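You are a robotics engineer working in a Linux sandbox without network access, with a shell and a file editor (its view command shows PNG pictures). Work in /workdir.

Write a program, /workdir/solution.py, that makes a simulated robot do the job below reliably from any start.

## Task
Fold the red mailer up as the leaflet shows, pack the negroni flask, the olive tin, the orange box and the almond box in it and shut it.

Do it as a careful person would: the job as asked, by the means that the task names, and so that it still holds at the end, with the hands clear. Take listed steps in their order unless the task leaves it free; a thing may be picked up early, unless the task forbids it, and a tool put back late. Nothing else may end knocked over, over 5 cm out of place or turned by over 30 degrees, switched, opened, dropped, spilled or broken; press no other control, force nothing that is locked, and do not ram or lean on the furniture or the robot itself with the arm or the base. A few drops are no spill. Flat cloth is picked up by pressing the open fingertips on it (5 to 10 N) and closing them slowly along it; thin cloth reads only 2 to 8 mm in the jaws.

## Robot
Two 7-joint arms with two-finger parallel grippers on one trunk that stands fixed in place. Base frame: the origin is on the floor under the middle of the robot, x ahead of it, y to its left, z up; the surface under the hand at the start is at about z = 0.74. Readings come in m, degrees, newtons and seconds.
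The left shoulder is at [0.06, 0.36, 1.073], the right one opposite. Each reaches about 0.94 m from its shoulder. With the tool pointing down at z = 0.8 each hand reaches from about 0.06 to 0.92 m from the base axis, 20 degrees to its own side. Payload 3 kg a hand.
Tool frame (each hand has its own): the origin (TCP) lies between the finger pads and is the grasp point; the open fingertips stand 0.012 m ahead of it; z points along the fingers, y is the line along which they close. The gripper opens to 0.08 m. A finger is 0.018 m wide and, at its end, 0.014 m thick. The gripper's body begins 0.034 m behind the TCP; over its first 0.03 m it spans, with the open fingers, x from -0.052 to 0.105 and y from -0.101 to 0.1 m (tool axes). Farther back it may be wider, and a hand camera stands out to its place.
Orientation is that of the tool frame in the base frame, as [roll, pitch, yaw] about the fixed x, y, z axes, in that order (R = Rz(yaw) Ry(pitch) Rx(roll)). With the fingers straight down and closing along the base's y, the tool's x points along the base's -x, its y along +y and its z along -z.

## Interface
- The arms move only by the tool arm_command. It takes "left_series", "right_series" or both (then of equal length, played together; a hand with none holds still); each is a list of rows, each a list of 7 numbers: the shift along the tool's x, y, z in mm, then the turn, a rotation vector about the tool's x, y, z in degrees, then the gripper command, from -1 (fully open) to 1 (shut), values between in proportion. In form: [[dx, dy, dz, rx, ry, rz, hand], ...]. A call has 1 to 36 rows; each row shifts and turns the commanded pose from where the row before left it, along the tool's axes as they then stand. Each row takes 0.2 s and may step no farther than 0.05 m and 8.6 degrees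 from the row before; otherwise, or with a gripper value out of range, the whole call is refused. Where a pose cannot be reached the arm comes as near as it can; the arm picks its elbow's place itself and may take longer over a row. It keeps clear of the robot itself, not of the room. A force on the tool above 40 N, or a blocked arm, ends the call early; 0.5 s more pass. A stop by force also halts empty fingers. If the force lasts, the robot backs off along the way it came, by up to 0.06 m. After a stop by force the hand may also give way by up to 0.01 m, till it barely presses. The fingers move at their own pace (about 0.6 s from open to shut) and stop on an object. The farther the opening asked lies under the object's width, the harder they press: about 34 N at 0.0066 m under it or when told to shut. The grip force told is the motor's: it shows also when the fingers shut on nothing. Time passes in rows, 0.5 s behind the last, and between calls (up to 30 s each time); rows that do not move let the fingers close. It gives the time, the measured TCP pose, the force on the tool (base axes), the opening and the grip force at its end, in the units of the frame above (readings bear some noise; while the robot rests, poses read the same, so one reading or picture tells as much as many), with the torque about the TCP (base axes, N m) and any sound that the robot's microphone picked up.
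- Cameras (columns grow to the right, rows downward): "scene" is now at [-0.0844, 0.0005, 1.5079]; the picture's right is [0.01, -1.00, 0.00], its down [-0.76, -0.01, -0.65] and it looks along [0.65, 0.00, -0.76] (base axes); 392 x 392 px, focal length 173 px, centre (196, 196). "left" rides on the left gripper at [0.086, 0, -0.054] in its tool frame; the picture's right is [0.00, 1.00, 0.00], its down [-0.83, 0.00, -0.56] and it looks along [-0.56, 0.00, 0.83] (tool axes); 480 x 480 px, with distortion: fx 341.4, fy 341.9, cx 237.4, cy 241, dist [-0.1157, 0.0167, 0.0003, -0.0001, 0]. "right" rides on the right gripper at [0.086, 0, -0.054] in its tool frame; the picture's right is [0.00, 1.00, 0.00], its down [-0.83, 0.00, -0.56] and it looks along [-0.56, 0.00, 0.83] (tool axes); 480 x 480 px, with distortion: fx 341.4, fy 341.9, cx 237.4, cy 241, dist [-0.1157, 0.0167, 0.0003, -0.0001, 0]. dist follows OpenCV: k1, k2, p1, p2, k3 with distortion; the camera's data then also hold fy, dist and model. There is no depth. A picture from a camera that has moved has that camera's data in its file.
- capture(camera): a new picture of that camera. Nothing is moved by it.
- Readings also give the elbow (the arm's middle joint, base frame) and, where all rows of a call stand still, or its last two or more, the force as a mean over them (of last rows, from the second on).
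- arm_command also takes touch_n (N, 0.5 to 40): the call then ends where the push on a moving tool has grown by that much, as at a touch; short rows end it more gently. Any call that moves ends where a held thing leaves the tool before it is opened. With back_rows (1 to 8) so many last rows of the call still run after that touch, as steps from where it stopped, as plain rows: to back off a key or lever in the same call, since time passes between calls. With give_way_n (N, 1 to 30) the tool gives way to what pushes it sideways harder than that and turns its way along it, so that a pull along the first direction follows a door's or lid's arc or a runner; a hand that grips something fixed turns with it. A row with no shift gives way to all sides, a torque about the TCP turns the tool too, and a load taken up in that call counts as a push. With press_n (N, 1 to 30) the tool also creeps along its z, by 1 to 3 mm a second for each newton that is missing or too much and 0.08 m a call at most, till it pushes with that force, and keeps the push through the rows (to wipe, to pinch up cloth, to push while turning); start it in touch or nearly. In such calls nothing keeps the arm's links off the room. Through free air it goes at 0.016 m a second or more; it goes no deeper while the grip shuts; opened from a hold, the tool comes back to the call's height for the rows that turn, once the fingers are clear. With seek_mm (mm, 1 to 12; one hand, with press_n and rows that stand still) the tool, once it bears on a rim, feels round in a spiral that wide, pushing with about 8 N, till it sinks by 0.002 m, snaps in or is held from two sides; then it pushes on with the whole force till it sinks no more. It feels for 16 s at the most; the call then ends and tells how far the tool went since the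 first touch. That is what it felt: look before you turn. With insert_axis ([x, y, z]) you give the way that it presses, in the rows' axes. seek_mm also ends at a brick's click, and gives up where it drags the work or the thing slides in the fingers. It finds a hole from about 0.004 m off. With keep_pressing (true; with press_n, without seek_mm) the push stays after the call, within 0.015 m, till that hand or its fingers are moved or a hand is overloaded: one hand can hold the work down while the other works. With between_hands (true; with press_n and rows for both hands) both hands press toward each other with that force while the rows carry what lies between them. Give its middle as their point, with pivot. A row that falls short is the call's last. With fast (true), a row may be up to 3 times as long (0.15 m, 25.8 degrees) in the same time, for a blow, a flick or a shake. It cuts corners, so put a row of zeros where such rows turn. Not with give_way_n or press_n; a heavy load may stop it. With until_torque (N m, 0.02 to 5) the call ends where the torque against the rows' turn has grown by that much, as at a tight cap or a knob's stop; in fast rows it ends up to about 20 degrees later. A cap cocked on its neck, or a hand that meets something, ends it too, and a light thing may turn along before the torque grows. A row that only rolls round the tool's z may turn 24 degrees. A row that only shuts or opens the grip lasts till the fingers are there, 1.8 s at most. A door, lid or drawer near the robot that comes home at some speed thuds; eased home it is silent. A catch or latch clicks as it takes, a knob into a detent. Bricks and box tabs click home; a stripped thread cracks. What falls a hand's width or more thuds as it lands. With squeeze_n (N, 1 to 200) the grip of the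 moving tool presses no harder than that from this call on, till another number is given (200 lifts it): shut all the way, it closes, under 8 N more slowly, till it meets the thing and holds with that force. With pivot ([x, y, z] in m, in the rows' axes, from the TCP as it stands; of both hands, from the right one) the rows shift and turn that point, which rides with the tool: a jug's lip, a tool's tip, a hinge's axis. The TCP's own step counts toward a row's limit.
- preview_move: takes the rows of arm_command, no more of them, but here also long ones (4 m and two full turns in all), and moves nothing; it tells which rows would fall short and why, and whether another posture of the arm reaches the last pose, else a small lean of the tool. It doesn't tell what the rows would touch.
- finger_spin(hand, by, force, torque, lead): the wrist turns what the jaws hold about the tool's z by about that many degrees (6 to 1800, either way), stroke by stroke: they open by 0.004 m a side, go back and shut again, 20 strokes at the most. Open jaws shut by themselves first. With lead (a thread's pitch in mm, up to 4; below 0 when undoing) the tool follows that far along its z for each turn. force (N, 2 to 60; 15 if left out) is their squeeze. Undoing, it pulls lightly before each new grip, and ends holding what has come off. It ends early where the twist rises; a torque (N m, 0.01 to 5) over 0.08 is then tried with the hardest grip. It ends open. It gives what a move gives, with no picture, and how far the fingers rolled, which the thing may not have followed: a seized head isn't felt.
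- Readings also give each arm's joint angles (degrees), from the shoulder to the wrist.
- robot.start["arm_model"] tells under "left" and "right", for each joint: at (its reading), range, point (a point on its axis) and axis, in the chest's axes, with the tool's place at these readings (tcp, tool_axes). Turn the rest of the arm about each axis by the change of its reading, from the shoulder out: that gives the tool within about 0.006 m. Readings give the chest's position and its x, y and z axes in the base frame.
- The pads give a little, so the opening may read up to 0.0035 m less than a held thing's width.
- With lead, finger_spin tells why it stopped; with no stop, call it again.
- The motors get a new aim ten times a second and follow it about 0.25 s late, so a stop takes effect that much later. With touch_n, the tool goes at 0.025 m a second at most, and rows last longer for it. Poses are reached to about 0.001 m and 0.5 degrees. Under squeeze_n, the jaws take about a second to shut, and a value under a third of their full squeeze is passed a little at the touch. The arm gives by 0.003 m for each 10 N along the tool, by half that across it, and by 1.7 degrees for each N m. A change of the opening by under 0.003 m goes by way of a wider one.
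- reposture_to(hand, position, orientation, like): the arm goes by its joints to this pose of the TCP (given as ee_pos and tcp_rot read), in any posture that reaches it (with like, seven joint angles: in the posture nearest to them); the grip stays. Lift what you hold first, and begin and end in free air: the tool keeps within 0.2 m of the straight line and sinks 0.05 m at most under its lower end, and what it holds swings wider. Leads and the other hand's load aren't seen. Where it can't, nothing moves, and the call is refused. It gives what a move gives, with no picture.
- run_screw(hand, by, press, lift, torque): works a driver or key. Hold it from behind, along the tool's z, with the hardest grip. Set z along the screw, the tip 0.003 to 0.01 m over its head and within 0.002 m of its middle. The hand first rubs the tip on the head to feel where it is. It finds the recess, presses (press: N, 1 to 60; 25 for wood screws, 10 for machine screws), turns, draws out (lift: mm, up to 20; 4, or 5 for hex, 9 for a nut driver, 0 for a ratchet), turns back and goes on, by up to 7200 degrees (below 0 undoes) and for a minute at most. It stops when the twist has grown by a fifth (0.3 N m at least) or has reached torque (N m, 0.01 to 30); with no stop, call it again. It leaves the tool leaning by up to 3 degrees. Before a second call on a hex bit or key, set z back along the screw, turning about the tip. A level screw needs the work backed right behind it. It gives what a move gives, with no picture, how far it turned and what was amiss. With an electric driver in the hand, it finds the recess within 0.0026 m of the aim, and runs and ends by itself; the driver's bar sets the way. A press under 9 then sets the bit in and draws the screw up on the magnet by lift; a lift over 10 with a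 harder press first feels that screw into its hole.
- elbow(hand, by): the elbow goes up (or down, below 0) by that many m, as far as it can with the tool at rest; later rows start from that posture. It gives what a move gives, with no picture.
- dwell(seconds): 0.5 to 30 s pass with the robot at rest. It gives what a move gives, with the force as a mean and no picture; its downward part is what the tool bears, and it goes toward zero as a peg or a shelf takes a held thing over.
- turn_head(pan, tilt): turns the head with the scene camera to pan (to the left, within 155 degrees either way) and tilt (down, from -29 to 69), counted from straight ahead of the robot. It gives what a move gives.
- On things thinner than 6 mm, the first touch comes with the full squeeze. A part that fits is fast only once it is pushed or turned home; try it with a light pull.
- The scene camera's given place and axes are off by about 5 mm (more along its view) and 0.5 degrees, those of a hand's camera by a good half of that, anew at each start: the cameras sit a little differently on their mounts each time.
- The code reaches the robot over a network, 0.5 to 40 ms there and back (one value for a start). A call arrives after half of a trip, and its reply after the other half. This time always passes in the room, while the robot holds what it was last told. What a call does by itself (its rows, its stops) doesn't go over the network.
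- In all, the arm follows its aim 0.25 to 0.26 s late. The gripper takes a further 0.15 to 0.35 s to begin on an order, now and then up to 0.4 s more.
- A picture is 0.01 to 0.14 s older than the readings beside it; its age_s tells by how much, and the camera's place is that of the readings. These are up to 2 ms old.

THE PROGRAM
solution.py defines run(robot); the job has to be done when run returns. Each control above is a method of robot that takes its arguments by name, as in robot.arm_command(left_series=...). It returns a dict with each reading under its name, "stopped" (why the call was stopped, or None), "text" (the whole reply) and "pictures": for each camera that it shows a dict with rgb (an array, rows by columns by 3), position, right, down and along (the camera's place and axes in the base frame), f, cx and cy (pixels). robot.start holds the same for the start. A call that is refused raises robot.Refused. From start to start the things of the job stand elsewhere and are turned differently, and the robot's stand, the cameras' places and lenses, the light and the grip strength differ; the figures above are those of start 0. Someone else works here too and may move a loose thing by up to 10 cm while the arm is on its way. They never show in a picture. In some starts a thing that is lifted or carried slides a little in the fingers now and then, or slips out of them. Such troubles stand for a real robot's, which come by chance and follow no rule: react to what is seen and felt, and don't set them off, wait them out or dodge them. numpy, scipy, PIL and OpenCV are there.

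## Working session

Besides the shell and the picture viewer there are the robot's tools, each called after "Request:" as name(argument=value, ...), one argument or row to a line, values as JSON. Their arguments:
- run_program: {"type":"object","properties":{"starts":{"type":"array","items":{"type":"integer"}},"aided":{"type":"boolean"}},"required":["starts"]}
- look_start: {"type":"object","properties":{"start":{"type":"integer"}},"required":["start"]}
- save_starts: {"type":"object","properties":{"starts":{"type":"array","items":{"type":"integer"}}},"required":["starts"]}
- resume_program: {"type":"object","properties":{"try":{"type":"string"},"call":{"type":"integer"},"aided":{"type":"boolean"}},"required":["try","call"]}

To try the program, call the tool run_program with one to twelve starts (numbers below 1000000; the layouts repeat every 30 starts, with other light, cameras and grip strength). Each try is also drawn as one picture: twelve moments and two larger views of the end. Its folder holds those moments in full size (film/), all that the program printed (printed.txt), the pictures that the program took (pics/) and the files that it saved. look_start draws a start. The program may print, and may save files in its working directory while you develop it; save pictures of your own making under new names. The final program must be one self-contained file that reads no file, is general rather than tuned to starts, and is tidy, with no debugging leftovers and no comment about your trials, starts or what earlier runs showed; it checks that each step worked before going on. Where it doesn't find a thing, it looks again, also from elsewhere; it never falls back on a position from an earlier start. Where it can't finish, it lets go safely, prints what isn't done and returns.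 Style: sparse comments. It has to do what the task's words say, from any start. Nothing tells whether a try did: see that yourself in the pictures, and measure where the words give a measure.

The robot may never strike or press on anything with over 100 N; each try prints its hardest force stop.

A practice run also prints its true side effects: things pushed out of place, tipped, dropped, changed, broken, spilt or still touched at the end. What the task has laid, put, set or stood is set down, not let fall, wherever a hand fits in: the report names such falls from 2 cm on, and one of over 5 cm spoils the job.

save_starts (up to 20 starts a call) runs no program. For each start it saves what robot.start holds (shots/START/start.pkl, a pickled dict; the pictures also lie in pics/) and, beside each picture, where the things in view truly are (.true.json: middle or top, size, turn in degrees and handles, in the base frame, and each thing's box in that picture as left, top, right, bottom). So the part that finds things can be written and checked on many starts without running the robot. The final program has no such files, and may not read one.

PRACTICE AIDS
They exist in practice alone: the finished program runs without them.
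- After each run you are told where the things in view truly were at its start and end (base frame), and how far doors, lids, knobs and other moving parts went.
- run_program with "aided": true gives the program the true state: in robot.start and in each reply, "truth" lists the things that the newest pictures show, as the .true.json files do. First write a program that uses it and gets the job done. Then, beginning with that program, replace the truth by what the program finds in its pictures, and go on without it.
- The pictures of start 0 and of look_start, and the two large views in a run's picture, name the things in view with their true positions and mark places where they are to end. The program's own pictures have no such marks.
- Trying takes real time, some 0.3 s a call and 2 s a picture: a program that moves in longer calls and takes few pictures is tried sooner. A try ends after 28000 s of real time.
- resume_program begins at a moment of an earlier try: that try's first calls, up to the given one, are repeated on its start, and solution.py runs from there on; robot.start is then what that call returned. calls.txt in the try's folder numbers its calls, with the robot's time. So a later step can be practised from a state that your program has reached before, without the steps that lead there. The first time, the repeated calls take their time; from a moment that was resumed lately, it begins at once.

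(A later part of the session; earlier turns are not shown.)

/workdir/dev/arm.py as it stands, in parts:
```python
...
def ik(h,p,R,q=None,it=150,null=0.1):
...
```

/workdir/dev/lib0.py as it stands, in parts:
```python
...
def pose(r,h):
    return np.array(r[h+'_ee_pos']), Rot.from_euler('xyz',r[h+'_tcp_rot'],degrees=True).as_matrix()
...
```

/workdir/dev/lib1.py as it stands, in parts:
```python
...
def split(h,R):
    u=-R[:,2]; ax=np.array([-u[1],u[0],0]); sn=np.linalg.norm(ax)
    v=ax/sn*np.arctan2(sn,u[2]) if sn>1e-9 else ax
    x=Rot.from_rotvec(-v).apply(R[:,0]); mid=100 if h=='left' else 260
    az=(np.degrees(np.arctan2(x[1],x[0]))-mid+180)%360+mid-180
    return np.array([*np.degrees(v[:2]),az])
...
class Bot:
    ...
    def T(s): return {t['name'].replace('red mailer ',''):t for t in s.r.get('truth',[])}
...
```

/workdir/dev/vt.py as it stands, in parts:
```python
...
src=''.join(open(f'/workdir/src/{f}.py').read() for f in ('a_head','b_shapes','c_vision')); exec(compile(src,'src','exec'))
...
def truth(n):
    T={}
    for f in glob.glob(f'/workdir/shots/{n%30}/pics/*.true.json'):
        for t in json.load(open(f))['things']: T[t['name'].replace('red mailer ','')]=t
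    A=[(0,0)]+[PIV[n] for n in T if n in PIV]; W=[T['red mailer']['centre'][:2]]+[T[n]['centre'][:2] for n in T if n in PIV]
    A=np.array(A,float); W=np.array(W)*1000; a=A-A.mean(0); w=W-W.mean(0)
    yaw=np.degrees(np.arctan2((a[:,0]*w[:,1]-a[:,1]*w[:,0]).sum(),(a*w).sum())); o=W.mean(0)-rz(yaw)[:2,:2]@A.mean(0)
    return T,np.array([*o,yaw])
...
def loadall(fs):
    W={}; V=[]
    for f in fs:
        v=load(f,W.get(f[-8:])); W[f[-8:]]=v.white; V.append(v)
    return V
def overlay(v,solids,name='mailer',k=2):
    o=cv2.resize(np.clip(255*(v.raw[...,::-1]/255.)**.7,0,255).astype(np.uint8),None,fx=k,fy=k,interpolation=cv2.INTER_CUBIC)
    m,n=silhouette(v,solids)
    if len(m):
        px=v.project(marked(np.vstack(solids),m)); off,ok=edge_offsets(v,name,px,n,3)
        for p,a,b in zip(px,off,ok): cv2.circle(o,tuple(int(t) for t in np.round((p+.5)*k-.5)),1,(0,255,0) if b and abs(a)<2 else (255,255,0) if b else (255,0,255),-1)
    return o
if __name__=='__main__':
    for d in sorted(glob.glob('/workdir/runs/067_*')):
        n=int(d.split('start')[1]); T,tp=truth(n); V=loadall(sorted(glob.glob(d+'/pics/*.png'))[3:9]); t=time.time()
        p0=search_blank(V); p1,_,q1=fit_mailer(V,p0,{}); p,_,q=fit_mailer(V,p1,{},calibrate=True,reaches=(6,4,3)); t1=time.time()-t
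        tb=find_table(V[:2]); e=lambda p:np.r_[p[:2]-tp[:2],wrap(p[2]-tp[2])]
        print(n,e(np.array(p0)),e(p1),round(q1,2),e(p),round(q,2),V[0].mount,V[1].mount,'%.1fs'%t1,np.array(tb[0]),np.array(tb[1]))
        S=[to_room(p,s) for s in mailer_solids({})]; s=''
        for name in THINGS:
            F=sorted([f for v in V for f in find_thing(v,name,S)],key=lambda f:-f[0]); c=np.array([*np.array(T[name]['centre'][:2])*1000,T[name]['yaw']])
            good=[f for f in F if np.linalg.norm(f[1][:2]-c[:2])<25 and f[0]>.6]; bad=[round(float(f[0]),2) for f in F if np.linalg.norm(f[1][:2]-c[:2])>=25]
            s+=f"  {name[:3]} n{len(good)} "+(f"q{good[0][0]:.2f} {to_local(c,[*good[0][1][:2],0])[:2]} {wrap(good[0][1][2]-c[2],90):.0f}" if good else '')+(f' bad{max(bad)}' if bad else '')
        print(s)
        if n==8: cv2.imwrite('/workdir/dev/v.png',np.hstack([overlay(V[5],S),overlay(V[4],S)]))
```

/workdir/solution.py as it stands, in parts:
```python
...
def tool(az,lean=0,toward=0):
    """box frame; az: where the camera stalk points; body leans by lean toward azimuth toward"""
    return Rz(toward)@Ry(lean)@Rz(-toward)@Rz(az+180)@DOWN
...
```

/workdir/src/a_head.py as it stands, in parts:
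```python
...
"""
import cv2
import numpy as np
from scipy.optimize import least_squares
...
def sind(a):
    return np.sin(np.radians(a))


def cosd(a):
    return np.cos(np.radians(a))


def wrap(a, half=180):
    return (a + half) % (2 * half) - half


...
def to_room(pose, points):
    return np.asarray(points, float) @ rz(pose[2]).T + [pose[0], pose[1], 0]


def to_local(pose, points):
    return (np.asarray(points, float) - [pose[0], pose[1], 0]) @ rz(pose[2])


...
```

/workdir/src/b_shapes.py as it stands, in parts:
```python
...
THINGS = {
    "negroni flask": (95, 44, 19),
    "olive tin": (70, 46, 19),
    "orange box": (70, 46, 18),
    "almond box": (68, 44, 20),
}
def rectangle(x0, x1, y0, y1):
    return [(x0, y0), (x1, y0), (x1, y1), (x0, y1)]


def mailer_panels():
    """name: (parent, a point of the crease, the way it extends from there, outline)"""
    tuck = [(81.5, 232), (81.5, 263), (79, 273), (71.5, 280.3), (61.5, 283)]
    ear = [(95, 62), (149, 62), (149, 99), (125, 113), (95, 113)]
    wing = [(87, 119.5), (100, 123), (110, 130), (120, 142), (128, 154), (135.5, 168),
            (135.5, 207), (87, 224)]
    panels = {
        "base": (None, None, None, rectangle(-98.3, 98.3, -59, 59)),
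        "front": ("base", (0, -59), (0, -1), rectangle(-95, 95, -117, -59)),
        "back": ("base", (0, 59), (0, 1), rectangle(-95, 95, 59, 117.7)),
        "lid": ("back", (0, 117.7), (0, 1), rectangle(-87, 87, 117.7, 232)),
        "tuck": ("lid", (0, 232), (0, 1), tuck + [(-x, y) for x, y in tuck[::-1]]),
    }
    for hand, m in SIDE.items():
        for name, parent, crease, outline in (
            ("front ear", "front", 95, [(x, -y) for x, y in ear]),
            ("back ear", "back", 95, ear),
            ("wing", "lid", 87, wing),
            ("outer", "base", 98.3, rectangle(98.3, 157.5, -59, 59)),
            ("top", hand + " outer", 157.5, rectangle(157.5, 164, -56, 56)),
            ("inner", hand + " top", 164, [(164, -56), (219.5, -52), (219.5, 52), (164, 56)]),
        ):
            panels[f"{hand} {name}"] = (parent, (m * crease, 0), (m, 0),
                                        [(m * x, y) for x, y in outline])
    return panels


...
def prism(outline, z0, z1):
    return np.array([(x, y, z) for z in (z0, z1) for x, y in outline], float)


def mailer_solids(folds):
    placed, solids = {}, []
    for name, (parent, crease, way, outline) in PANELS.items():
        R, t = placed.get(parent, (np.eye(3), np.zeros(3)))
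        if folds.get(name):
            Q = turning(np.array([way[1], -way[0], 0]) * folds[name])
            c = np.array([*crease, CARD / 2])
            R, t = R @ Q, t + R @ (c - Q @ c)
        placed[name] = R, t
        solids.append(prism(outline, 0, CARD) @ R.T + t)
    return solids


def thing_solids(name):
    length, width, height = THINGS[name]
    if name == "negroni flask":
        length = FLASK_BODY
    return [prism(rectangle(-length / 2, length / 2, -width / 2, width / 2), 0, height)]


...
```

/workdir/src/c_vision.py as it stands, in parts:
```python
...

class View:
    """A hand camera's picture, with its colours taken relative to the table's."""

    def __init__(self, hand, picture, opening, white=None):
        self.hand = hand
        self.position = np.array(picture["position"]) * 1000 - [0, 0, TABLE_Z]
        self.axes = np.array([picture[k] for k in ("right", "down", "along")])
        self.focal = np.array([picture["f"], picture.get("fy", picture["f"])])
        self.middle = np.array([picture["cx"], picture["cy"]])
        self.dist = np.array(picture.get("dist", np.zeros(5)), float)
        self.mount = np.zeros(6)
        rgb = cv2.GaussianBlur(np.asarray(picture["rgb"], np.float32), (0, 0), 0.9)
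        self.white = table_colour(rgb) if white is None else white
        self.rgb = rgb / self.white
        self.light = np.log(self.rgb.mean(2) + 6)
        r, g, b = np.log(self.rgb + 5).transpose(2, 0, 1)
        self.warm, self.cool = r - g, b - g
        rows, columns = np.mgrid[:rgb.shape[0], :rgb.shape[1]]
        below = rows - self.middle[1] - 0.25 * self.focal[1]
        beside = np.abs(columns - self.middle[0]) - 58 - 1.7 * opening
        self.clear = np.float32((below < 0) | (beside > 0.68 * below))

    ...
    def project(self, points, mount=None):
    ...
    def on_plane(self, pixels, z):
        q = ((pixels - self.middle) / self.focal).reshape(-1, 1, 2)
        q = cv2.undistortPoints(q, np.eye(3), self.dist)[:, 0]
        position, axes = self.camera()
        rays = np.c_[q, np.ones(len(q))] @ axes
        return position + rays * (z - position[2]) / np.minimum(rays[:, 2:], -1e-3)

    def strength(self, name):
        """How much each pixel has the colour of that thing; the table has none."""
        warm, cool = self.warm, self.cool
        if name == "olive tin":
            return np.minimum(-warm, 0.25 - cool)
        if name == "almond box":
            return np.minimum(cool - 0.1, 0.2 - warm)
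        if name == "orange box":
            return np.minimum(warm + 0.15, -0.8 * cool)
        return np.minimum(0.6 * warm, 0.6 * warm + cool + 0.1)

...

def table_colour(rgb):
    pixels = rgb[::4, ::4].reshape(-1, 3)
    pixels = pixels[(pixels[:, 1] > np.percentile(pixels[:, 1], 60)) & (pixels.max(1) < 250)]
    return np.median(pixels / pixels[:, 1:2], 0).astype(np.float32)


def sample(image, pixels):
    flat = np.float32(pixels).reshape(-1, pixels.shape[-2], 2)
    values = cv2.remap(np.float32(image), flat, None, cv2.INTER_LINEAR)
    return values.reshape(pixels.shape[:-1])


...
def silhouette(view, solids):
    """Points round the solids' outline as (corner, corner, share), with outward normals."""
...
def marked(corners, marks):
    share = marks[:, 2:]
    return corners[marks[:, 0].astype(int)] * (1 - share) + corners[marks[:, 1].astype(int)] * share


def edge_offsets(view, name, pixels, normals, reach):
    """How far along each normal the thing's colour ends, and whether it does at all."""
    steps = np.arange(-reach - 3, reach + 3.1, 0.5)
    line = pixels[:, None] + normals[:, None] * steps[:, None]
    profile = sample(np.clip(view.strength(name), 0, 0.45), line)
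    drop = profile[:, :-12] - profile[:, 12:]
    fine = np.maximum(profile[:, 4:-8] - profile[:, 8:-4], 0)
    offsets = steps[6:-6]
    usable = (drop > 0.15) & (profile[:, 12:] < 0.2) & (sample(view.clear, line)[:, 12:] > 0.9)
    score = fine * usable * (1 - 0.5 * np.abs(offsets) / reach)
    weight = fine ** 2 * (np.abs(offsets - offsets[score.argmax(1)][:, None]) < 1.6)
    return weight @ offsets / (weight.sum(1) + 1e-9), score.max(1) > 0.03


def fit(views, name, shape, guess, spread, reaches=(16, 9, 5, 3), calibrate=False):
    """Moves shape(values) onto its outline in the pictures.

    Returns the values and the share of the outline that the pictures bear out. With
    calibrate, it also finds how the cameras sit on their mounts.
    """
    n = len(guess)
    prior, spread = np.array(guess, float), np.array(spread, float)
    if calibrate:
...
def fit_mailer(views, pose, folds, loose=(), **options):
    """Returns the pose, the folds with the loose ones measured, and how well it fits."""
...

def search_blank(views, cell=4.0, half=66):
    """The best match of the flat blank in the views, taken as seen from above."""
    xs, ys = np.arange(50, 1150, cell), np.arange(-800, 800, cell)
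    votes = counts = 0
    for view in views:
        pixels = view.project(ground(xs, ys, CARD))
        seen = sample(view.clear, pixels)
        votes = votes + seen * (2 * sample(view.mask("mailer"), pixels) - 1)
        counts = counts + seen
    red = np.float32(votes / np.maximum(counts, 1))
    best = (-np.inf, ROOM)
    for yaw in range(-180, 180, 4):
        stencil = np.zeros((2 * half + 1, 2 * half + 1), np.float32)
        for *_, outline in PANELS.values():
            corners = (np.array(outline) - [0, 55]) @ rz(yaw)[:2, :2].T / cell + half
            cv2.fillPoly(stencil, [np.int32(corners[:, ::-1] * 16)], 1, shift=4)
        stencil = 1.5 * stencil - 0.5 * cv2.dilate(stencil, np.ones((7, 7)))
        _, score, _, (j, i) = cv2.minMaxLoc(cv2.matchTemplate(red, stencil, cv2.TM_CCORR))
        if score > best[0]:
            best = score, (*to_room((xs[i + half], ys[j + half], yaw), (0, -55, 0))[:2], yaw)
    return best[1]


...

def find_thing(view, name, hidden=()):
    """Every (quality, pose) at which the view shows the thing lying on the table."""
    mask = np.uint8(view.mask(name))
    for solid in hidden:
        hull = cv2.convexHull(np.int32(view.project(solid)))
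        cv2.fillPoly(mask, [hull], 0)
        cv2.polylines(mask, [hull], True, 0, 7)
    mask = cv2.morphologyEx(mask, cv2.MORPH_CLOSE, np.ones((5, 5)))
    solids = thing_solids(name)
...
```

View /workdir/dev/v.png

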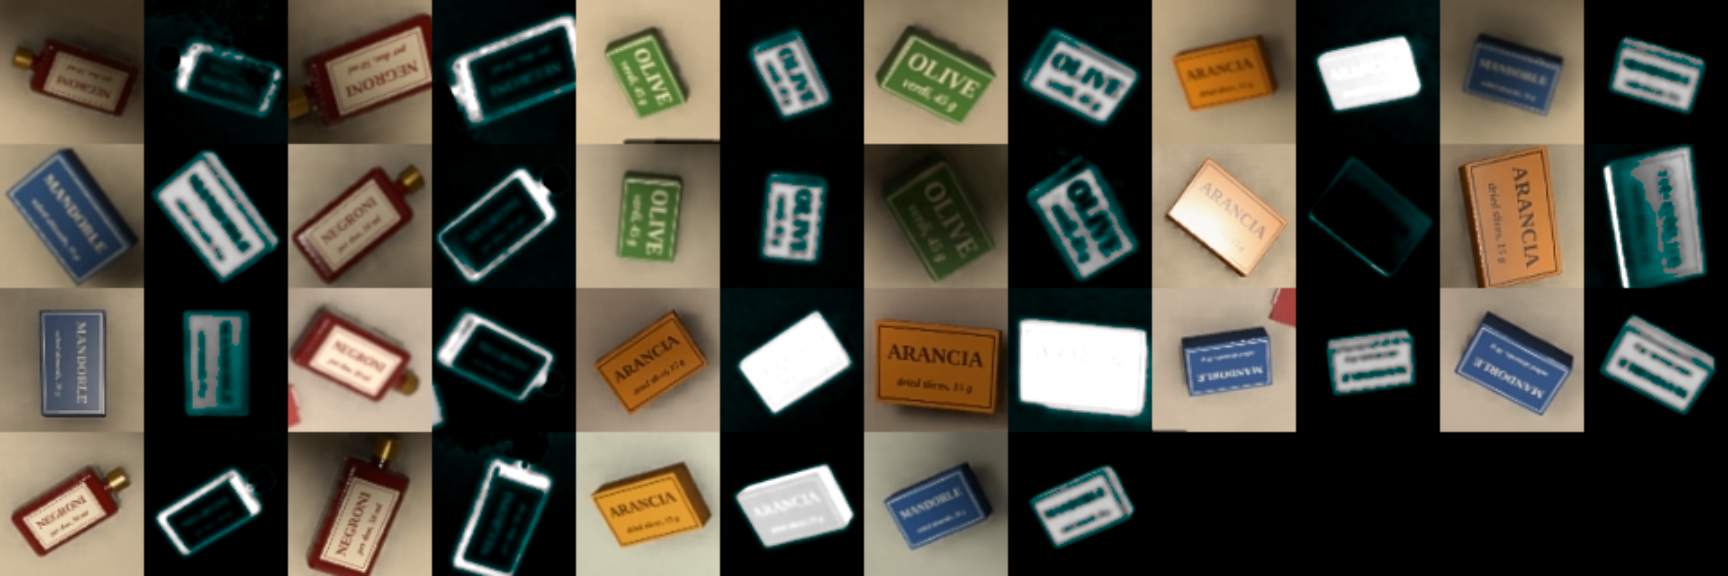

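```bash
cd /workdir; for n in 043 044 045; do d=$(ls -d runs/${n}_*); echo "=== $d  resume n=$(grep -o "^RESUME= {'n': [0-9]*" $d/solution.py | grep -o '[0-9]*$') last=$(tail -1 $d/calls.txt)"; awk '/^def main/{p=1} p' $d/solution.py; done; awk '/^def backwall\(/{p=1} p&&n++<9' runs/037_start11/solution.py; grep -v -E "^(left_|right_|chest|head|clock)" runs/037_start11/log.txt | sed -E 's/ +/ /g' | cut -c1-170 | head -12;  sed -E 's/ +/ /g' runs/045_start11/log.txt | cut -c1-170 | head -12; sed -E 's/ +/ /g' runs/047_start11/log.txt | cut -c1-170 | head -6
python3 - <<'E'
import sys; sys.path.insert(0,'dev')
from arm import *
for az in (180,230,120):
  for ln in (4,15,25):
    for r in range(760,940,10):
        q,e,P=ik('left',np.array([60+r,360,749])/1000-tool(az,ln,az)[:,2]*.012,tool(az,ln,az),it=80,null=.02)
        if e>1 or q[3]<14: break
    print(az,ln,r-10,end=' | ')
E
```

```text
=== runs/043_start11  resume n=89 last=117 166.8 s capture
def main(robot):
    b=Bot(robot); b.rel('left',[0,0,-4],step=2); b.st('press')
    ears3(b,1); b.cap('scene'); sideflap(b,1); I=np.interp
    b.cap('scene')
    Q=lambda f: peg(1,90,f,45,I(f,[0,60],[40,25]),270)
    for a,c in ((0,15),(15,30),(30,60)):
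        b.go('right',*[Q(t) for t in arc(a,c,6)]); b.cap('right'); b.st(('phi',c))
=== runs/044_start11  resume n=115 last=124 177.6 s capture
def main(robot):
    b=Bot(robot); m=1; h='right'; N=[(None,),(None,)]
    b.go(h,nip(m,92,88,28,0),nip(m,86,88,25,54),*N,step=5); b.st('open')
    b.go(h,nip(m,68,78,20,54),nip(m,54,64,18,54),step=6); b.cap(h); b.st('90')
    b.go(h,nip(m,53,50,10,50),step=5); b.st('110')
    b.go(h,nip(m,58,37,5,44),step=4); b.cap(h); b.st('130')
    b.go(h,nip(m,68,26,0,33),step=3); b.st('150')
    b.go(h,nip(m,77,21,0,24),step=3); b.cap(h); b.st('165')
    b.go(h,nip(m,85,21,0,16),step=2); b.st('175')
    b.go(h,(nip(m,90,21,0,10)[0],None,1),*N,step=1.5); b.cap(h); b.st('shut'); log(b.r['text'])
    b.go(h,(None,None,G(40)),*N); b.st('opened'); b.rel(h,[0,0,60]); b.cap(h); b.st('up')
=== runs/045_start11  resume n=71 last=77 130.2 s dwell
def main(robot):
    b=Bot(robot); X=-40; b.soft=True
    P=lambda t: flap((X,51),90,t,np.interp(t,[35,70,100,125],[215,185,100,54]),np.interp(t,[80,140],[55,12]))
    b.go('right',*[P(t) for t in arc(125,142,4)]); b.st(142)
    for F in (15,22,28):
        b.go('right',*[(None,)]*10,press_n=F); b.cmd['right']=b.meas('right'); b.st(F)
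    b.go('right',*[P(t) for t in arc(150,70,7)]); b.st('back')
    b.wait(20); b.st('later')
def backwall(b,top=150,X=-40):
    c=(X,59); p0,R0=b.tip('left',True); E=lambda t,d: ramp(c,90,t,224,d,55); C=np.array([0,-59,0])
    p,R,g=E(18,16); H=lambda ln,z,y=0: turn(p0,R0,C,Rx(ln),(0,y,z))
    b.move(left=[H(0,30),H(43,115,-8)],right=[(p+[0,45,40],R,1),(p+[0,45,0],)]); b.wait(0.7); b.cap('scene'); b.st('lifted'); log(b.T()['tuck flap'])
    b.go('right',(p,))
    b.go('left',H(36,75,-10),H(15,40,-8),H(0,1,-1),step=20,ang=4); b.st('down')
    b.go('left',(None,None,G(30))); b.st('opened'); b.rel('left',[0,0,60]); b.st('up'); b.go('left',((-150,-20,100),tool(180,28,180),G(30))); b.st('over')
    b.go('left',((-150,-20,35),)); b.st('35')
    hold(b,'left',-150,-20,tool(180,28,180),G(30),28)
48 jump 5.4s None l[-24.8 -62.1 110.3]F[ 0.5 -0.3 0. ] box[0 1 1] y-178 t0 fw=83 lfe=-12 rfe=-12
58 lifted l[-25.4 -86. 134. ]F[-0.3 0.4 -0.1] r[-40.1 310.5 50.6]F[-0.5 0.5 -0.7] box[ 1 -9 109] y180 t5 fw=42 lfe=-12 rfe=-12
{'name': 'red mailer tuck flap', 'centre': [0.424, -0.128, 0.827], 'handles': [[0.424, -0.146, 0.825]], 'moves': 'turns', 'axis': [-1.0, 0.0, 0.0], 'pivot': [0.424, -0.10
60 down l[-25.4 -61.2 28.6]F[ 0.5 -1.1 1.8] r[-39.2 264.9 51.6]F[ 0.1 1.5 -0.5] box[ 1 -2 10] y-180 t9 bw=3 fw=98 lfe=-12 low=1 l=3 rfe=-12
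61 opened l[-25.2 -60.4 28.1]F[-0. 0.4 -0.1] r[-39.3 265.1 51.6]F[ 0. -0.2 -0.2] box[ 1 -2 10] y-180 t9 bw=3 fw=82 lfe=-12 low=1 l=3 rfe=-12
62 up l[-25.4 -60.6 88. ]F[ 0.5 -0.4 -0.2] r[-39.5 265.2 51.5]F[-0.3 0.5 0.1] box[-15 -8 45] y179 t21 bw=2 fw=84 lfe=-12 l=2 rfe=-12
63 over l[-150.7 -19.3 101.4]F[ 0.6 -1.1 0.1] r[-39.1 265.3 51.8]F[-0.1 2.2 0.5] box[-117 12 52] y156 t14 bw=3 fw=99 lfe=-12 l=3 rfe=-12 tf=1
64 35 l[-150.4 -20. 35. ]F[-0.3 -0.5 0.4] r[-39.1 264.5 51.6]F[ 1.3 1. -0.1] box[-101 16 13] y157 t11 bw=3 fw=94 lfe=-12 l=3 rfe=-12 tf=1
FAR left 16.430369838879642 clock: 88.2
left joints allow a turn about the tool's z of: [80.0, -310.0]
aborted
72 142 l[-152.7 -22.2 7.7]F[ 0.8 -2.3 15.2] r[-39.4 19. 35.5]F[2.5 4.7 5.4] box[ 0 -12 1] y179 t0 bw=138 fw=81 lbe=-3 lfe=-12 l=3 rbe=-3 tf=1
73 15 l[-152.7 -22.2 7.7]F[ 0.7 -2.8 15.8] r[-39.3 15.4 31.4]F[ 1.8 1.8 11.1] box[ 0 -12 1] y179 t0 bw=144 fw=81 lbe=-16 lfe=-12 l=3 rbe=-16 tf=1
74 22 l[-152.7 -22.2 7.7]F[-0.1 -2.5 15.2] r[-39.5 12.7 27. ]F[ 4.7 2.8 18.7] box[ 0 -12 1] y179 t0 bw=149 fw=81 lbe=-30 lfe=-12 l=3 rbe=-30 tf=1
75 28 l[-152.7 -22.2 7.7]F[-0.6 -2.9 14.2] r[-39.6 9.8 21.9]F[ 4.4 0.4 23.5] box[ 0 -12 1] y179 t0 bw=156 fw=77 lbe=-54 lfe=-12 l=-1 rbe=-54 tf=1
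76 back l[-152.7 -22.1 7.6]F[ 2.1 -1.8 16.5] r[-37.5 123.9 159.6]F[ 0. -0.2 0.3] box[ 0 -12 2] y178 t0 bw=89 fw=75 lbe=-24 lfe=-12 lwt=1 l=2 tf=1
77 later l[-152.8 -22. 7.6]F[ 1.7 -0.4 15.5] r[-38.2 124. 159.9]F[-0. 0.7 0.6] box[ 0 -12 2] y179 t0 bw=89 fw=75 lbe=-24 lfe=-12 lwt=1 l=2 tf=1
73 pressed l[-152.7 -22.2 7.7]F[ 1. -2.4 15.1] r[-39.7 11.3 24.7]F[ 7.1 3.6 24.8] box[ 0 -12 1] y178 t0 bw=152 fw=81 lbe=-40 lfe=-12 l=3 rbe=-40
74 back l[-152.7 -22.1 7.7]F[ 0.1 -1.3 15.6] r[-39.2 123.1 159. ]F[-0.2 0.5 -0.2] box[ 0 -12 2] y178 t0 bw=84 fw=81 lbe=-17 lfe=-12 lwt=1 l=2 tf=1
[425. 132. 740.] [-193. 5. 0.]
82 pinch l[-64.8 -59.2 25.5]F[ 0.3 0.4 -0.4] r[-48.1 268.2 217.4]F[0.3 0.6 0.2] box[0 0 1] y179 t0 bw=80 fw=90 lbe=-17 lfe=-12 lwt=1 l=2 tf=1
88 carried l[-64.7 -58.8 25.5]F[ 0.2 -1.6 4.9] r[ 286.1 -197.4 215.1]F[ 0.4 0.5 -0.2] box[0 0 2] y-90 t0 bw=78 fw=90 lbe=-17 lfe=-12 l=2 rfe=-12
92 pulled l[-65.3 -58.3 25.4]F[-0.7 0.6 5.4] r[105.7 -2.9 23.7]F[ 0.8 0.6 -0.1] box[-1 1 2] y-90 t0 bw=78 fw=90 lbe=-17 lfe=-12 rbe=-17 rfe=82
180 4 810 | 180 15 840 | 180 25 870 | 230 4 800 | 230 15 830 | 230 25 840 | 120 4 800 | 120 15 820 | 120 25 830 | 
```

```bash
cd /workdir/src; python3 - <<'E'
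s=open('b_shapes.py').read()
s=s[:s.index('def thing_solids')]+'''def thing_corners(name):
    length, width, height = THINGS[name]
    if name != "negroni flask":
        return prism(rectangle(-length / 2, length / 2, -width / 2, width / 2), 0, height)
    return np.vstack([prism(rectangle(-length / 2, 27, -width / 2, width / 2), 2, height - 2),
                      prism(rectangle(35, length / 2, -7, 7), 5, height - 5)])


'''
s=s.replace("(149, 62), (149, 99), (125, 113), (95, 113)","(148.6, 62), (148.6, 99), (125, 113.5), (95, 113.5)").replace("(100, 123), (110, 130), (120, 142)","(100, 123.7), (110, 131.3), (120, 142.7)")
open('b_shapes.py','w').write(s)
s=open('c_vision.py').read()
a=s.index('    def strength'); b=s.index('def table_colour')
s=s[:a]+'''    def coloured(self, name):
        low, high = HUES[name]
        hue = np.degrees(np.arctan2(self.cool, self.warm))
        return ((hue - low) % 360 < high - low) & (np.hypot(self.warm, self.cool) > 0.22)


'''+s[b:]
s=s.replace('''        self.warm, self.cool = r - g, b - g
''','''        self.warm, self.cool = r - g, b - g
        self.red = np.clip(0.6 * self.warm + np.minimum(self.cool + 0.1, 0), 0, 0.45)
''').replace('class View:','''HUES = {"negroni flask": (-100, 30), "olive tin": (165, 250), "orange box": (-100, -25),
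        "almond box": (110, 165)}


class View:''')
s=s.replace('view.mask("mailer")','view.red > 0.24').replace('def edge_offsets(view, name, pixels','def edge_offsets(view, pixels').replace("sample(np.clip(view.strength(name), 0, 0.45), line)","sample(view.red, line)").replace("the thing's colour ends","the red ends")
a=s.index('def fit(views'); b=s.index('def search_blank')
s=s[:a]+'''def fit_mailer(views, pose, folds, loose=(), calibrate=False, reaches=(16, 9, 5, 3)):
    """Moves the mailer's shape onto its outline in the pictures.

    Returns the pose, the folds with the loose ones measured, and the share of the outline
    that the pictures bear out. With calibrate, the views also learn their cameras' mounts.
    """
    prior = np.array([*pose, *(folds.get(name, 0) for name in loose)], float)
    spread = np.array([30, 30, 10] + [8] * len(loose))
    n = len(prior)
    if calibrate:
        prior = np.r_[prior, np.zeros(12)]
        spread = np.r_[spread, np.tile([3, 3, 5, 0.3, 0.3, 0.3], 2)]

    def angles(values):
        return {**folds, **dict(zip(loose, values[3:n]))}

    def mount(view, values):
        return values[n:].reshape(2, 6)[HANDS.index(view.hand)] if calibrate else view.mount

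    def misses(values):
        corners = np.vstack(mailer_solids(values[:3], angles(values)))
        return np.concatenate([[]] + [
            ((view.project(marked(corners, marks), mount(view, values)) - seen) * normals).sum(1)
            for view, marks, normals, seen in edges])

    def cost(values, scale):
        miss = misses(values)
        softened = np.sign(miss) * scale * np.sqrt(np.log1p((miss / scale) ** 2))
        return np.r_[softened, 1.5 * (values - prior) / spread]

    values = prior.copy()
    for reach in reaches:
        edges, expected = [], 0
        solids = mailer_solids(values[:3], angles(values))
        for view in views:
            marks, normals = silhouette(view, solids)
            if len(marks):
                pixels = view.project(marked(np.vstack(solids), marks))
                offsets, found = edge_offsets(view, pixels, normals, reach)
                seen = pixels + normals * offsets[:, None]
                edges.append((view, marks[found], normals[found], seen[found]))
                expected += len(marks)
        values = least_squares(cost, values, args=(reach / 3,), x_scale=spread, max_nfev=8).x
        for view in views:
            view.mount = mount(view, values)
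    return values[:3], angles(values), (np.abs(misses(values)) < 2).sum() / max(expected, 40)


'''+s[b:]
s=s[:s.index('def find_thing')]+'''def find_thing(views, name, hidden):
    """The pose of the thing where it lies on the table outside the hidden solids, or None."""
    corners = thing_corners(name)
    length, width, height = THINGS[name]
    ways = np.array([(cosd(a), sind(a)) for a in range(0, 360, 10)]).T
    best = (2.4, None)
    for view in views:
        mask = np.uint8(view.coloured(name))
        for solid in hidden:
            hull = cv2.convexHull(np.int32(view.project(solid)))
            cv2.fillPoly(mask, [hull], 0)
            cv2.polylines(mask, [hull], True, 0, 7)
        mask = cv2.morphologyEx(mask, cv2.MORPH_CLOSE, np.ones((5, 5)))
        for contour in cv2.findContours(mask, cv2.RETR_EXTERNAL, cv2.CHAIN_APPROX_NONE)[0]:
            if cv2.contourArea(cv2.convexHull(contour)) < 250:
                continue
            rim = np.float32(contour[:, 0])
            seen = view.on_plane(rim, height / 2)[:, :2]
            middle, sides, yaw = cv2.minAreaRect(np.float32(seen))
            whole = sample(cv2.erode(view.clear, np.ones((7, 7)), borderValue=0), rim).min() > 0.9
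            if not (whole and -25 < max(sides) - length < 30 and -10 < min(sides) - width < 30):
                continue
            extents = (seen @ ways).max(0)

            def misses(values):
                outline = view.on_plane(view.project(to_room(values, corners)), height / 2)
                return np.r_[(outline[:, :2] @ ways).max(0) + values[3] - extents, 2 * values[3]]

            for turn in range(0, 360 if name == "negroni flask" else 180, 90):
                result = least_squares(misses, [*middle, yaw + turn, 0], diff_step=1e-4, max_nfev=12)
                label = view.project(to_room(result.x, prism(rectangle(-20, 4, -8, 8), height, height)))
                if name == "negroni flask" and sample(mask, label).mean() > 0.8:
                    continue
                miss = np.sqrt(np.mean(result.fun ** 2))
                if miss < best[0]:
                    best = miss, result.x[:3]
    return best[1]


'''
open('c_vision.py','w').write(s)
s=open('b_shapes.py').read()
s=s.replace("def mailer_solids(folds):\n    placed, solids = {}, []","def mailer_solids(pose, folds):\n    placed, solids = {None: (rz(pose[2]), np.array([pose[0], pose[1], 0]))}, []").replace("placed.get(parent, (np.eye(3), np.zeros(3)))","placed[parent]")
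open('b_shapes.py','w').write(s)
s=open('../dev/vt.py').read()
s=s.replace("edge_offsets(v,name,px,n,3)","edge_offsets(v,px,n,3)")
s=s[:s.index("if __name__")]+'''if __name__=='__main__':
    exec(src[src.index('def find_thing'):].replace('return best[1]','return best').replace('best = (2.4, None)','best = (9, None)'))
    for d in sorted(glob.glob('/workdir/runs/067_*')):
        n=int(d.split('start')[1]); T,tp=truth(n); V=loadall(sorted(glob.glob(d+'/pics/*.png'))[3:]); t=time.time()
        p,_,q=fit_mailer(V,tp,{},calibrate=True); S=mailer_solids(p,{}); s=f'{n} '
        for name in THINGS:
            c=np.array([*np.array(T[name]['centre'][:2])*1000,T[name]['yaw']]); s+=f'| {name[:3]} '
            for v in V:
                m,f=find_thing([v],name,S)
                if f is None: continue
                e=to_local(c,[*f[:2],0])[:2]
                s+=f'BAD{m:.1f} ' if np.linalg.norm(e)>20 else f"{m:.1f}({e[0]:.0f},{e[1]:.0f},{wrap(f[2]-c[2],90):.0f}) "
        print(s)
'''
open('../dev/vt.py','w').write(s)
E
cd ..; python3 dev/vt.py
```

```text
0 | neg 3.4(-5,-4,6) | oli 1.7(-0,-2,2) 3.4(1,-4,4) | ora BAD7.0 0.8(-0,-0,-1) BAD4.0 | alm 1.5(-1,-1,-0) 1.3(-0,1,0) 
15 | neg 1.2(2,-1,-1) 1.9(2,-2,-2) 1.7(2,-1,-0) 1.4(2,-0,0) | oli 2.7(0,1,-0) 3.1(-1,1,3) 3.4(-2,2,4) | ora BAD6.8 0.9(-1,0,0) BAD5.0 | alm 1.0(1,0,-0) 0.8(1,1,-0) 
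17 | neg 1.7(2,-1,0) 1.7(2,-1,1) 2.0(3,2,-1) 1.6(2,-1,-1) 1.4(3,-1,-1) 2.0(3,1,-2) | oli 2.5(-2,-1,0) 2.1(-2,-1,-1) 2.3(-0,1,-1) | ora BAD4.3 | alm 1.3(2,-0,1) 
2 | neg 1.0(1,-0,-0) 1.1(1,-0,1) 1.1(2,0,2) 1.2(2,-1,0) | oli 1.7(1,-0,-1) 1.6(1,0,-0) 2.0(2,-0,-1) 1.4(1,-0,1) 1.7(0,-1,-0) | ora 0.8(-1,2,2) | alm 1.4(-0,2,2) 
21 | neg 1.3(2,-1,-0) 1.1(3,-0,0) 1.1(2,-0,-1) 1.3(4,-2,-3) | oli 1.7(2,1,-0) 1.8(1,1,-1) 1.6(2,-0,1) | ora 0.9(1,0,0) BAD3.9 BAD6.1 | alm 1.1(1,1,0) 
22 | neg 1.1(1,-1,-0) | oli 1.7(1,-0,0) 3.0(4,-2,1) 3.9(4,-1,3) 2.0(1,1,2) | ora BAD5.0 0.6(1,-1,0) 0.7(1,-1,0) | alm 0.9(2,-1,-1) 
26 | neg 1.5(2,0,2) | oli 1.8(1,-2,-0) 1.6(1,-0,-1) 2.3(2,-0,0) 1.7(0,-1,-1) 1.5(-0,-1,2) 2.0(1,0,-2) | ora 0.8(-1,1,1) | alm 1.4(-1,-2,-0) 0.8(-1,-1,-0) 
4 | neg 1.5(2,0,1) 1.2(-0,0,1) | oli 1.9(0,-1,1) | ora 0.7(0,-1,-1) 1.2(2,-3,-1) | alm 1.3(-1,0,-1) 2.4(0,1,-3) 1.2(-1,2,-1) 0.7(-2,1,-0) 0.5(-2,-1,-0) 
7 | neg 1.4(2,-1,0) 1.3(2,-2,-0) 1.2(2,-1,-0) | oli 2.1(-1,-0,-1) 1.8(-1,-1,-1) 2.1(-0,-0,1) 1.5(-1,0,1) 1.6(-1,1,1) | ora BAD3.4 1.1(-1,-2,-1) | alm 1.2(1,-0,-0) 1.0(1,-0,1) 
8 | neg 1.4(1,-1,-1) 4.9(-12,-7,31) | oli 2.0(1,2,-0) 2.2(-1,-1,-2) | ora BAD5.3 0.9(1,-1,-1) BAD5.1 | alm 1.3(0,-0,0) 
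```

```bash
cd /workdir; cat > dev/t2.py <<'E'
exec(open('/workdir/dev/vt.py').read().split("if __name__")[0])
crops=[]
for n,name in ((0,'negroni flask'),(8,'negroni flask'),(15,'olive tin'),(22,'olive tin'),(0,'olive tin'),(17,'orange box'),(7,'negroni flask'),(17,'olive tin')):
    T,tp=truth(n); V=loadall(sorted(glob.glob(f'/workdir/runs/067_start{n}/pics/*.png'))[3:])
    c=np.array([*np.array(T[name]['centre'][:2])*1000,10]); k=0
    for v in V:
        u=v.project(c).astype(int); r=int(65*341/np.linalg.norm(c-v.position))
        if r<u[0]<480-r and r<u[1]<340 and k<2:
            k+=1; w=np.s_[u[1]-r:u[1]+r,u[0]-r:u[0]+r]
            hsv=np.dstack([np.degrees(np.arctan2(v.cool,v.warm))%360/2,np.clip(np.hypot(v.warm,v.cool)/.5,0,1)*255,255+0*v.warm]).astype(np.uint8)[w]
            m=np.uint8(v.coloured(name)[w]*255)
            crops.append(cv2.resize(np.hstack([v.raw[w][...,::-1],cv2.cvtColor(hsv,cv2.COLOR_HSV2BGR),np.dstack([m,m,m])]),(480,160)))
while len(crops)%3: crops.append(crops[0]*0)
cv2.imwrite('/workdir/dev/v.png',np.vstack([np.hstack(crops[i:i+3]) for i in range(0,len(crops),3)]))
E
python3 dev/t2.py
```

```text
(no output)
```

View /workdir/dev/v.png

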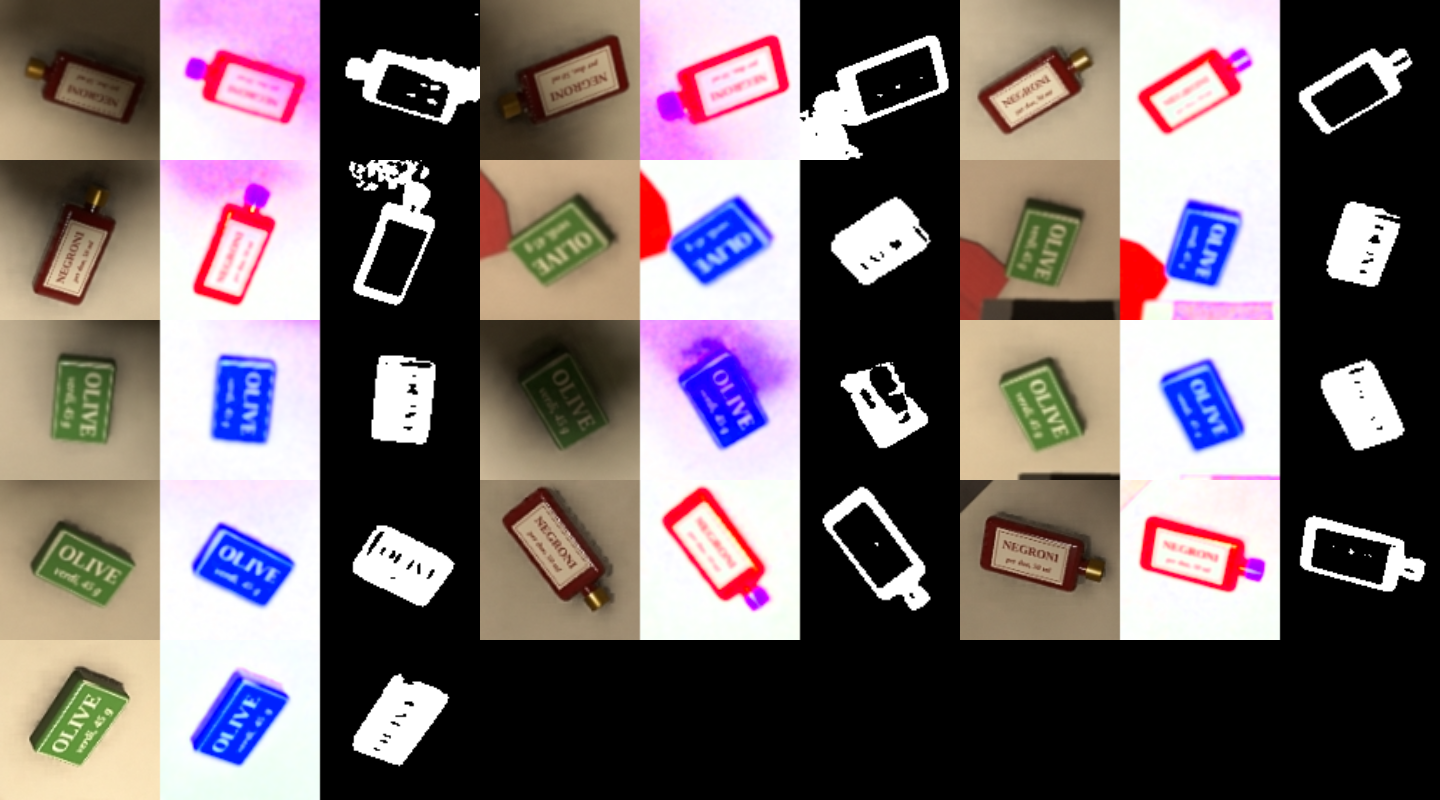

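```bash
cd /workdir/src; python3 - <<'E'
s=open('c_vision.py').read()
a=s.index('HUES = '); b=s.index('class View:'); s=s[:a]+s[b:]
a=s.index('    def coloured'); b=s.index('def table_colour')
s=s[:a]+'''    def coloured(self, name):
        """About 1 at the rim of that thing and more on it. Shade tints the table yellow."""
        yellow = 0.5 * self.warm - 0.85 * self.cool
        pink = 0.85 * self.warm + 0.5 * self.cool
        return {"negroni flask": np.maximum(pink / 0.25, yellow / 0.42),
                "olive tin": np.minimum(-pink / 0.17, 2 - np.abs(yellow - 0.1) / 0.5),
                "orange box": np.minimum(yellow / 0.42, 2 - pink / 0.6),
                "almond box": -yellow / 0.3}[name]


'''+s[b:]
s=s.replace('''    for view in views:
        mask = np.uint8(view.coloured(name))''','''    for view, level in itertools.product(views, (0.7, 1, 1.4)):
        mask = np.uint8(view.coloured(name) > level)''')
open('c_vision.py','w').write(s)
s=open('a_head.py').read().replace('import cv2\n','import itertools\nimport re\n\nimport cv2\n'); open('a_head.py','w').write(s)
E
cd ..; time python3 dev/vt.py
```

```text
0 | neg 1.3(1,-0,2) 1.3(4,2,1) BAD3.0 BAD5.2 BAD4.6 | oli 1.4(-1,-2,2) 1.2(-2,-1,-0) | ora BAD5.4 0.9(-0,-0,-0) BAD5.5 BAD4.2 BAD5.3 BAD5.7 BAD8.0 | alm 1.5(-1,-0,-0) 1.3(-0,1,0) 
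15 | neg 1.2(2,-1,-1) BAD6.4 1.2(2,-1,-0) 1.6(2,-1,-1) 1.6(2,0,-0) | oli 2.2(-0,1,0) 2.9(-1,1,3) 3.1(-2,2,3) | ora BAD4.4 0.9(-1,0,-0) BAD4.7 BAD5.4 BAD6.0 | alm 1.0(1,0,-0) 0.8(1,1,-0) 4.9(-2,0,-6) 
17 | neg 1.7(2,-2,1) 1.7(2,-2,0) 2.3(3,2,-2) 1.6(2,-1,-1) BAD4.5 1.3(2,-1,-1) 2.4(3,2,-2) | oli 1.8(-1,-1,-0) 1.4(-1,-1,-0) 1.8(0,0,-1) | ora BAD5.9 BAD6.0 BAD7.1 BAD6.1 BAD4.9 | alm 1.3(2,-0,1) BAD5.4 
2 | neg 1.0(0,-0,0) 0.9(1,-1,0) 1.0(1,-0,1) 1.3(2,-1,-0) | oli 1.5(0,-0,-1) 1.4(0,0,-1) 1.8(2,-1,-1) 1.2(1,0,1) 1.4(0,-1,-0) | ora BAD4.7 0.9(-1,2,2) BAD5.2 BAD5.0 BAD5.8 2.6(-2,2,3) | alm 1.3(-0,2,1) 
21 | neg 1.3(2,-1,-0) 1.1(2,-0,-0) 1.1(2,-0,-1) 1.2(3,-1,-1) | oli 1.5(2,1,-1) 1.3(1,1,-1) 1.4(1,0,1) | ora BAD5.7 BAD5.6 0.9(1,0,0) BAD4.9 | alm 1.1(1,1,0) 
22 | neg 1.2(1,-1,-0) BAD5.4 BAD3.4 BAD5.2 | oli 1.4(1,0,0) 2.0(1,-0,-0) 2.8(0,-1,1) 1.9(-2,-0,1) 1.3(-0,-1,-0) | ora BAD4.1 BAD3.3 0.6(1,-1,-0) BAD3.9 0.8(1,-1,0) BAD3.0 1.0(1,-1,1) | alm 0.9(2,-1,-1) 
26 | neg 1.7(1,1,2) 3.6(5,-0,0) | oli 1.4(1,-2,-0) 1.4(1,0,-1) 2.0(1,-0,-0) 1.4(0,-1,-1) 1.2(-0,-1,1) 1.5(1,-0,-1) | ora 1.1(-1,1,1) | alm 1.4(-0,-3,-0) 0.8(-1,-1,-0) 
4 | neg 1.5(1,0,2) 1.2(-0,0,1) BAD6.6 | oli 1.6(-0,-1,2) | ora 0.8(0,-1,-0) BAD5.0 0.8(1,-3,-1) BAD4.9 BAD4.5 1.5(1,-1,-0) | alm 1.3(-1,0,-1) 2.0(-0,2,-2) 1.2(-1,2,-1) 0.7(-2,1,-0) 0.5(-2,-1,-0) 
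7 | neg 1.4(2,-1,0) 1.2(2,-2,-0) 1.2(2,-1,-0) BAD5.8 | oli 1.5(-1,-0,-0) 1.4(-2,-0,-0) 1.7(-0,-0,1) 1.2(-1,0,1) 1.2(-1,0,0) | ora BAD5.9 1.1(-0,-2,-1) BAD5.7 BAD5.0 | alm 1.2(1,-0,0) 0.9(1,-0,0) 
8 | neg 1.3(1,-1,-1) 1.5(1,0,-0) 2.4(6,-2,4) 1.3(1,1,-0) BAD5.3 1.2(-1,-0,1) | oli 1.7(1,2,1) 2.1(-2,-2,-2) | ora BAD5.5 BAD5.7 1.1(1,-1,-1) BAD4.5 BAD5.2 | alm 1.3(0,-0,0) 
real	0m51.172s
user	1m1.330s
sys	0m0.890s
```

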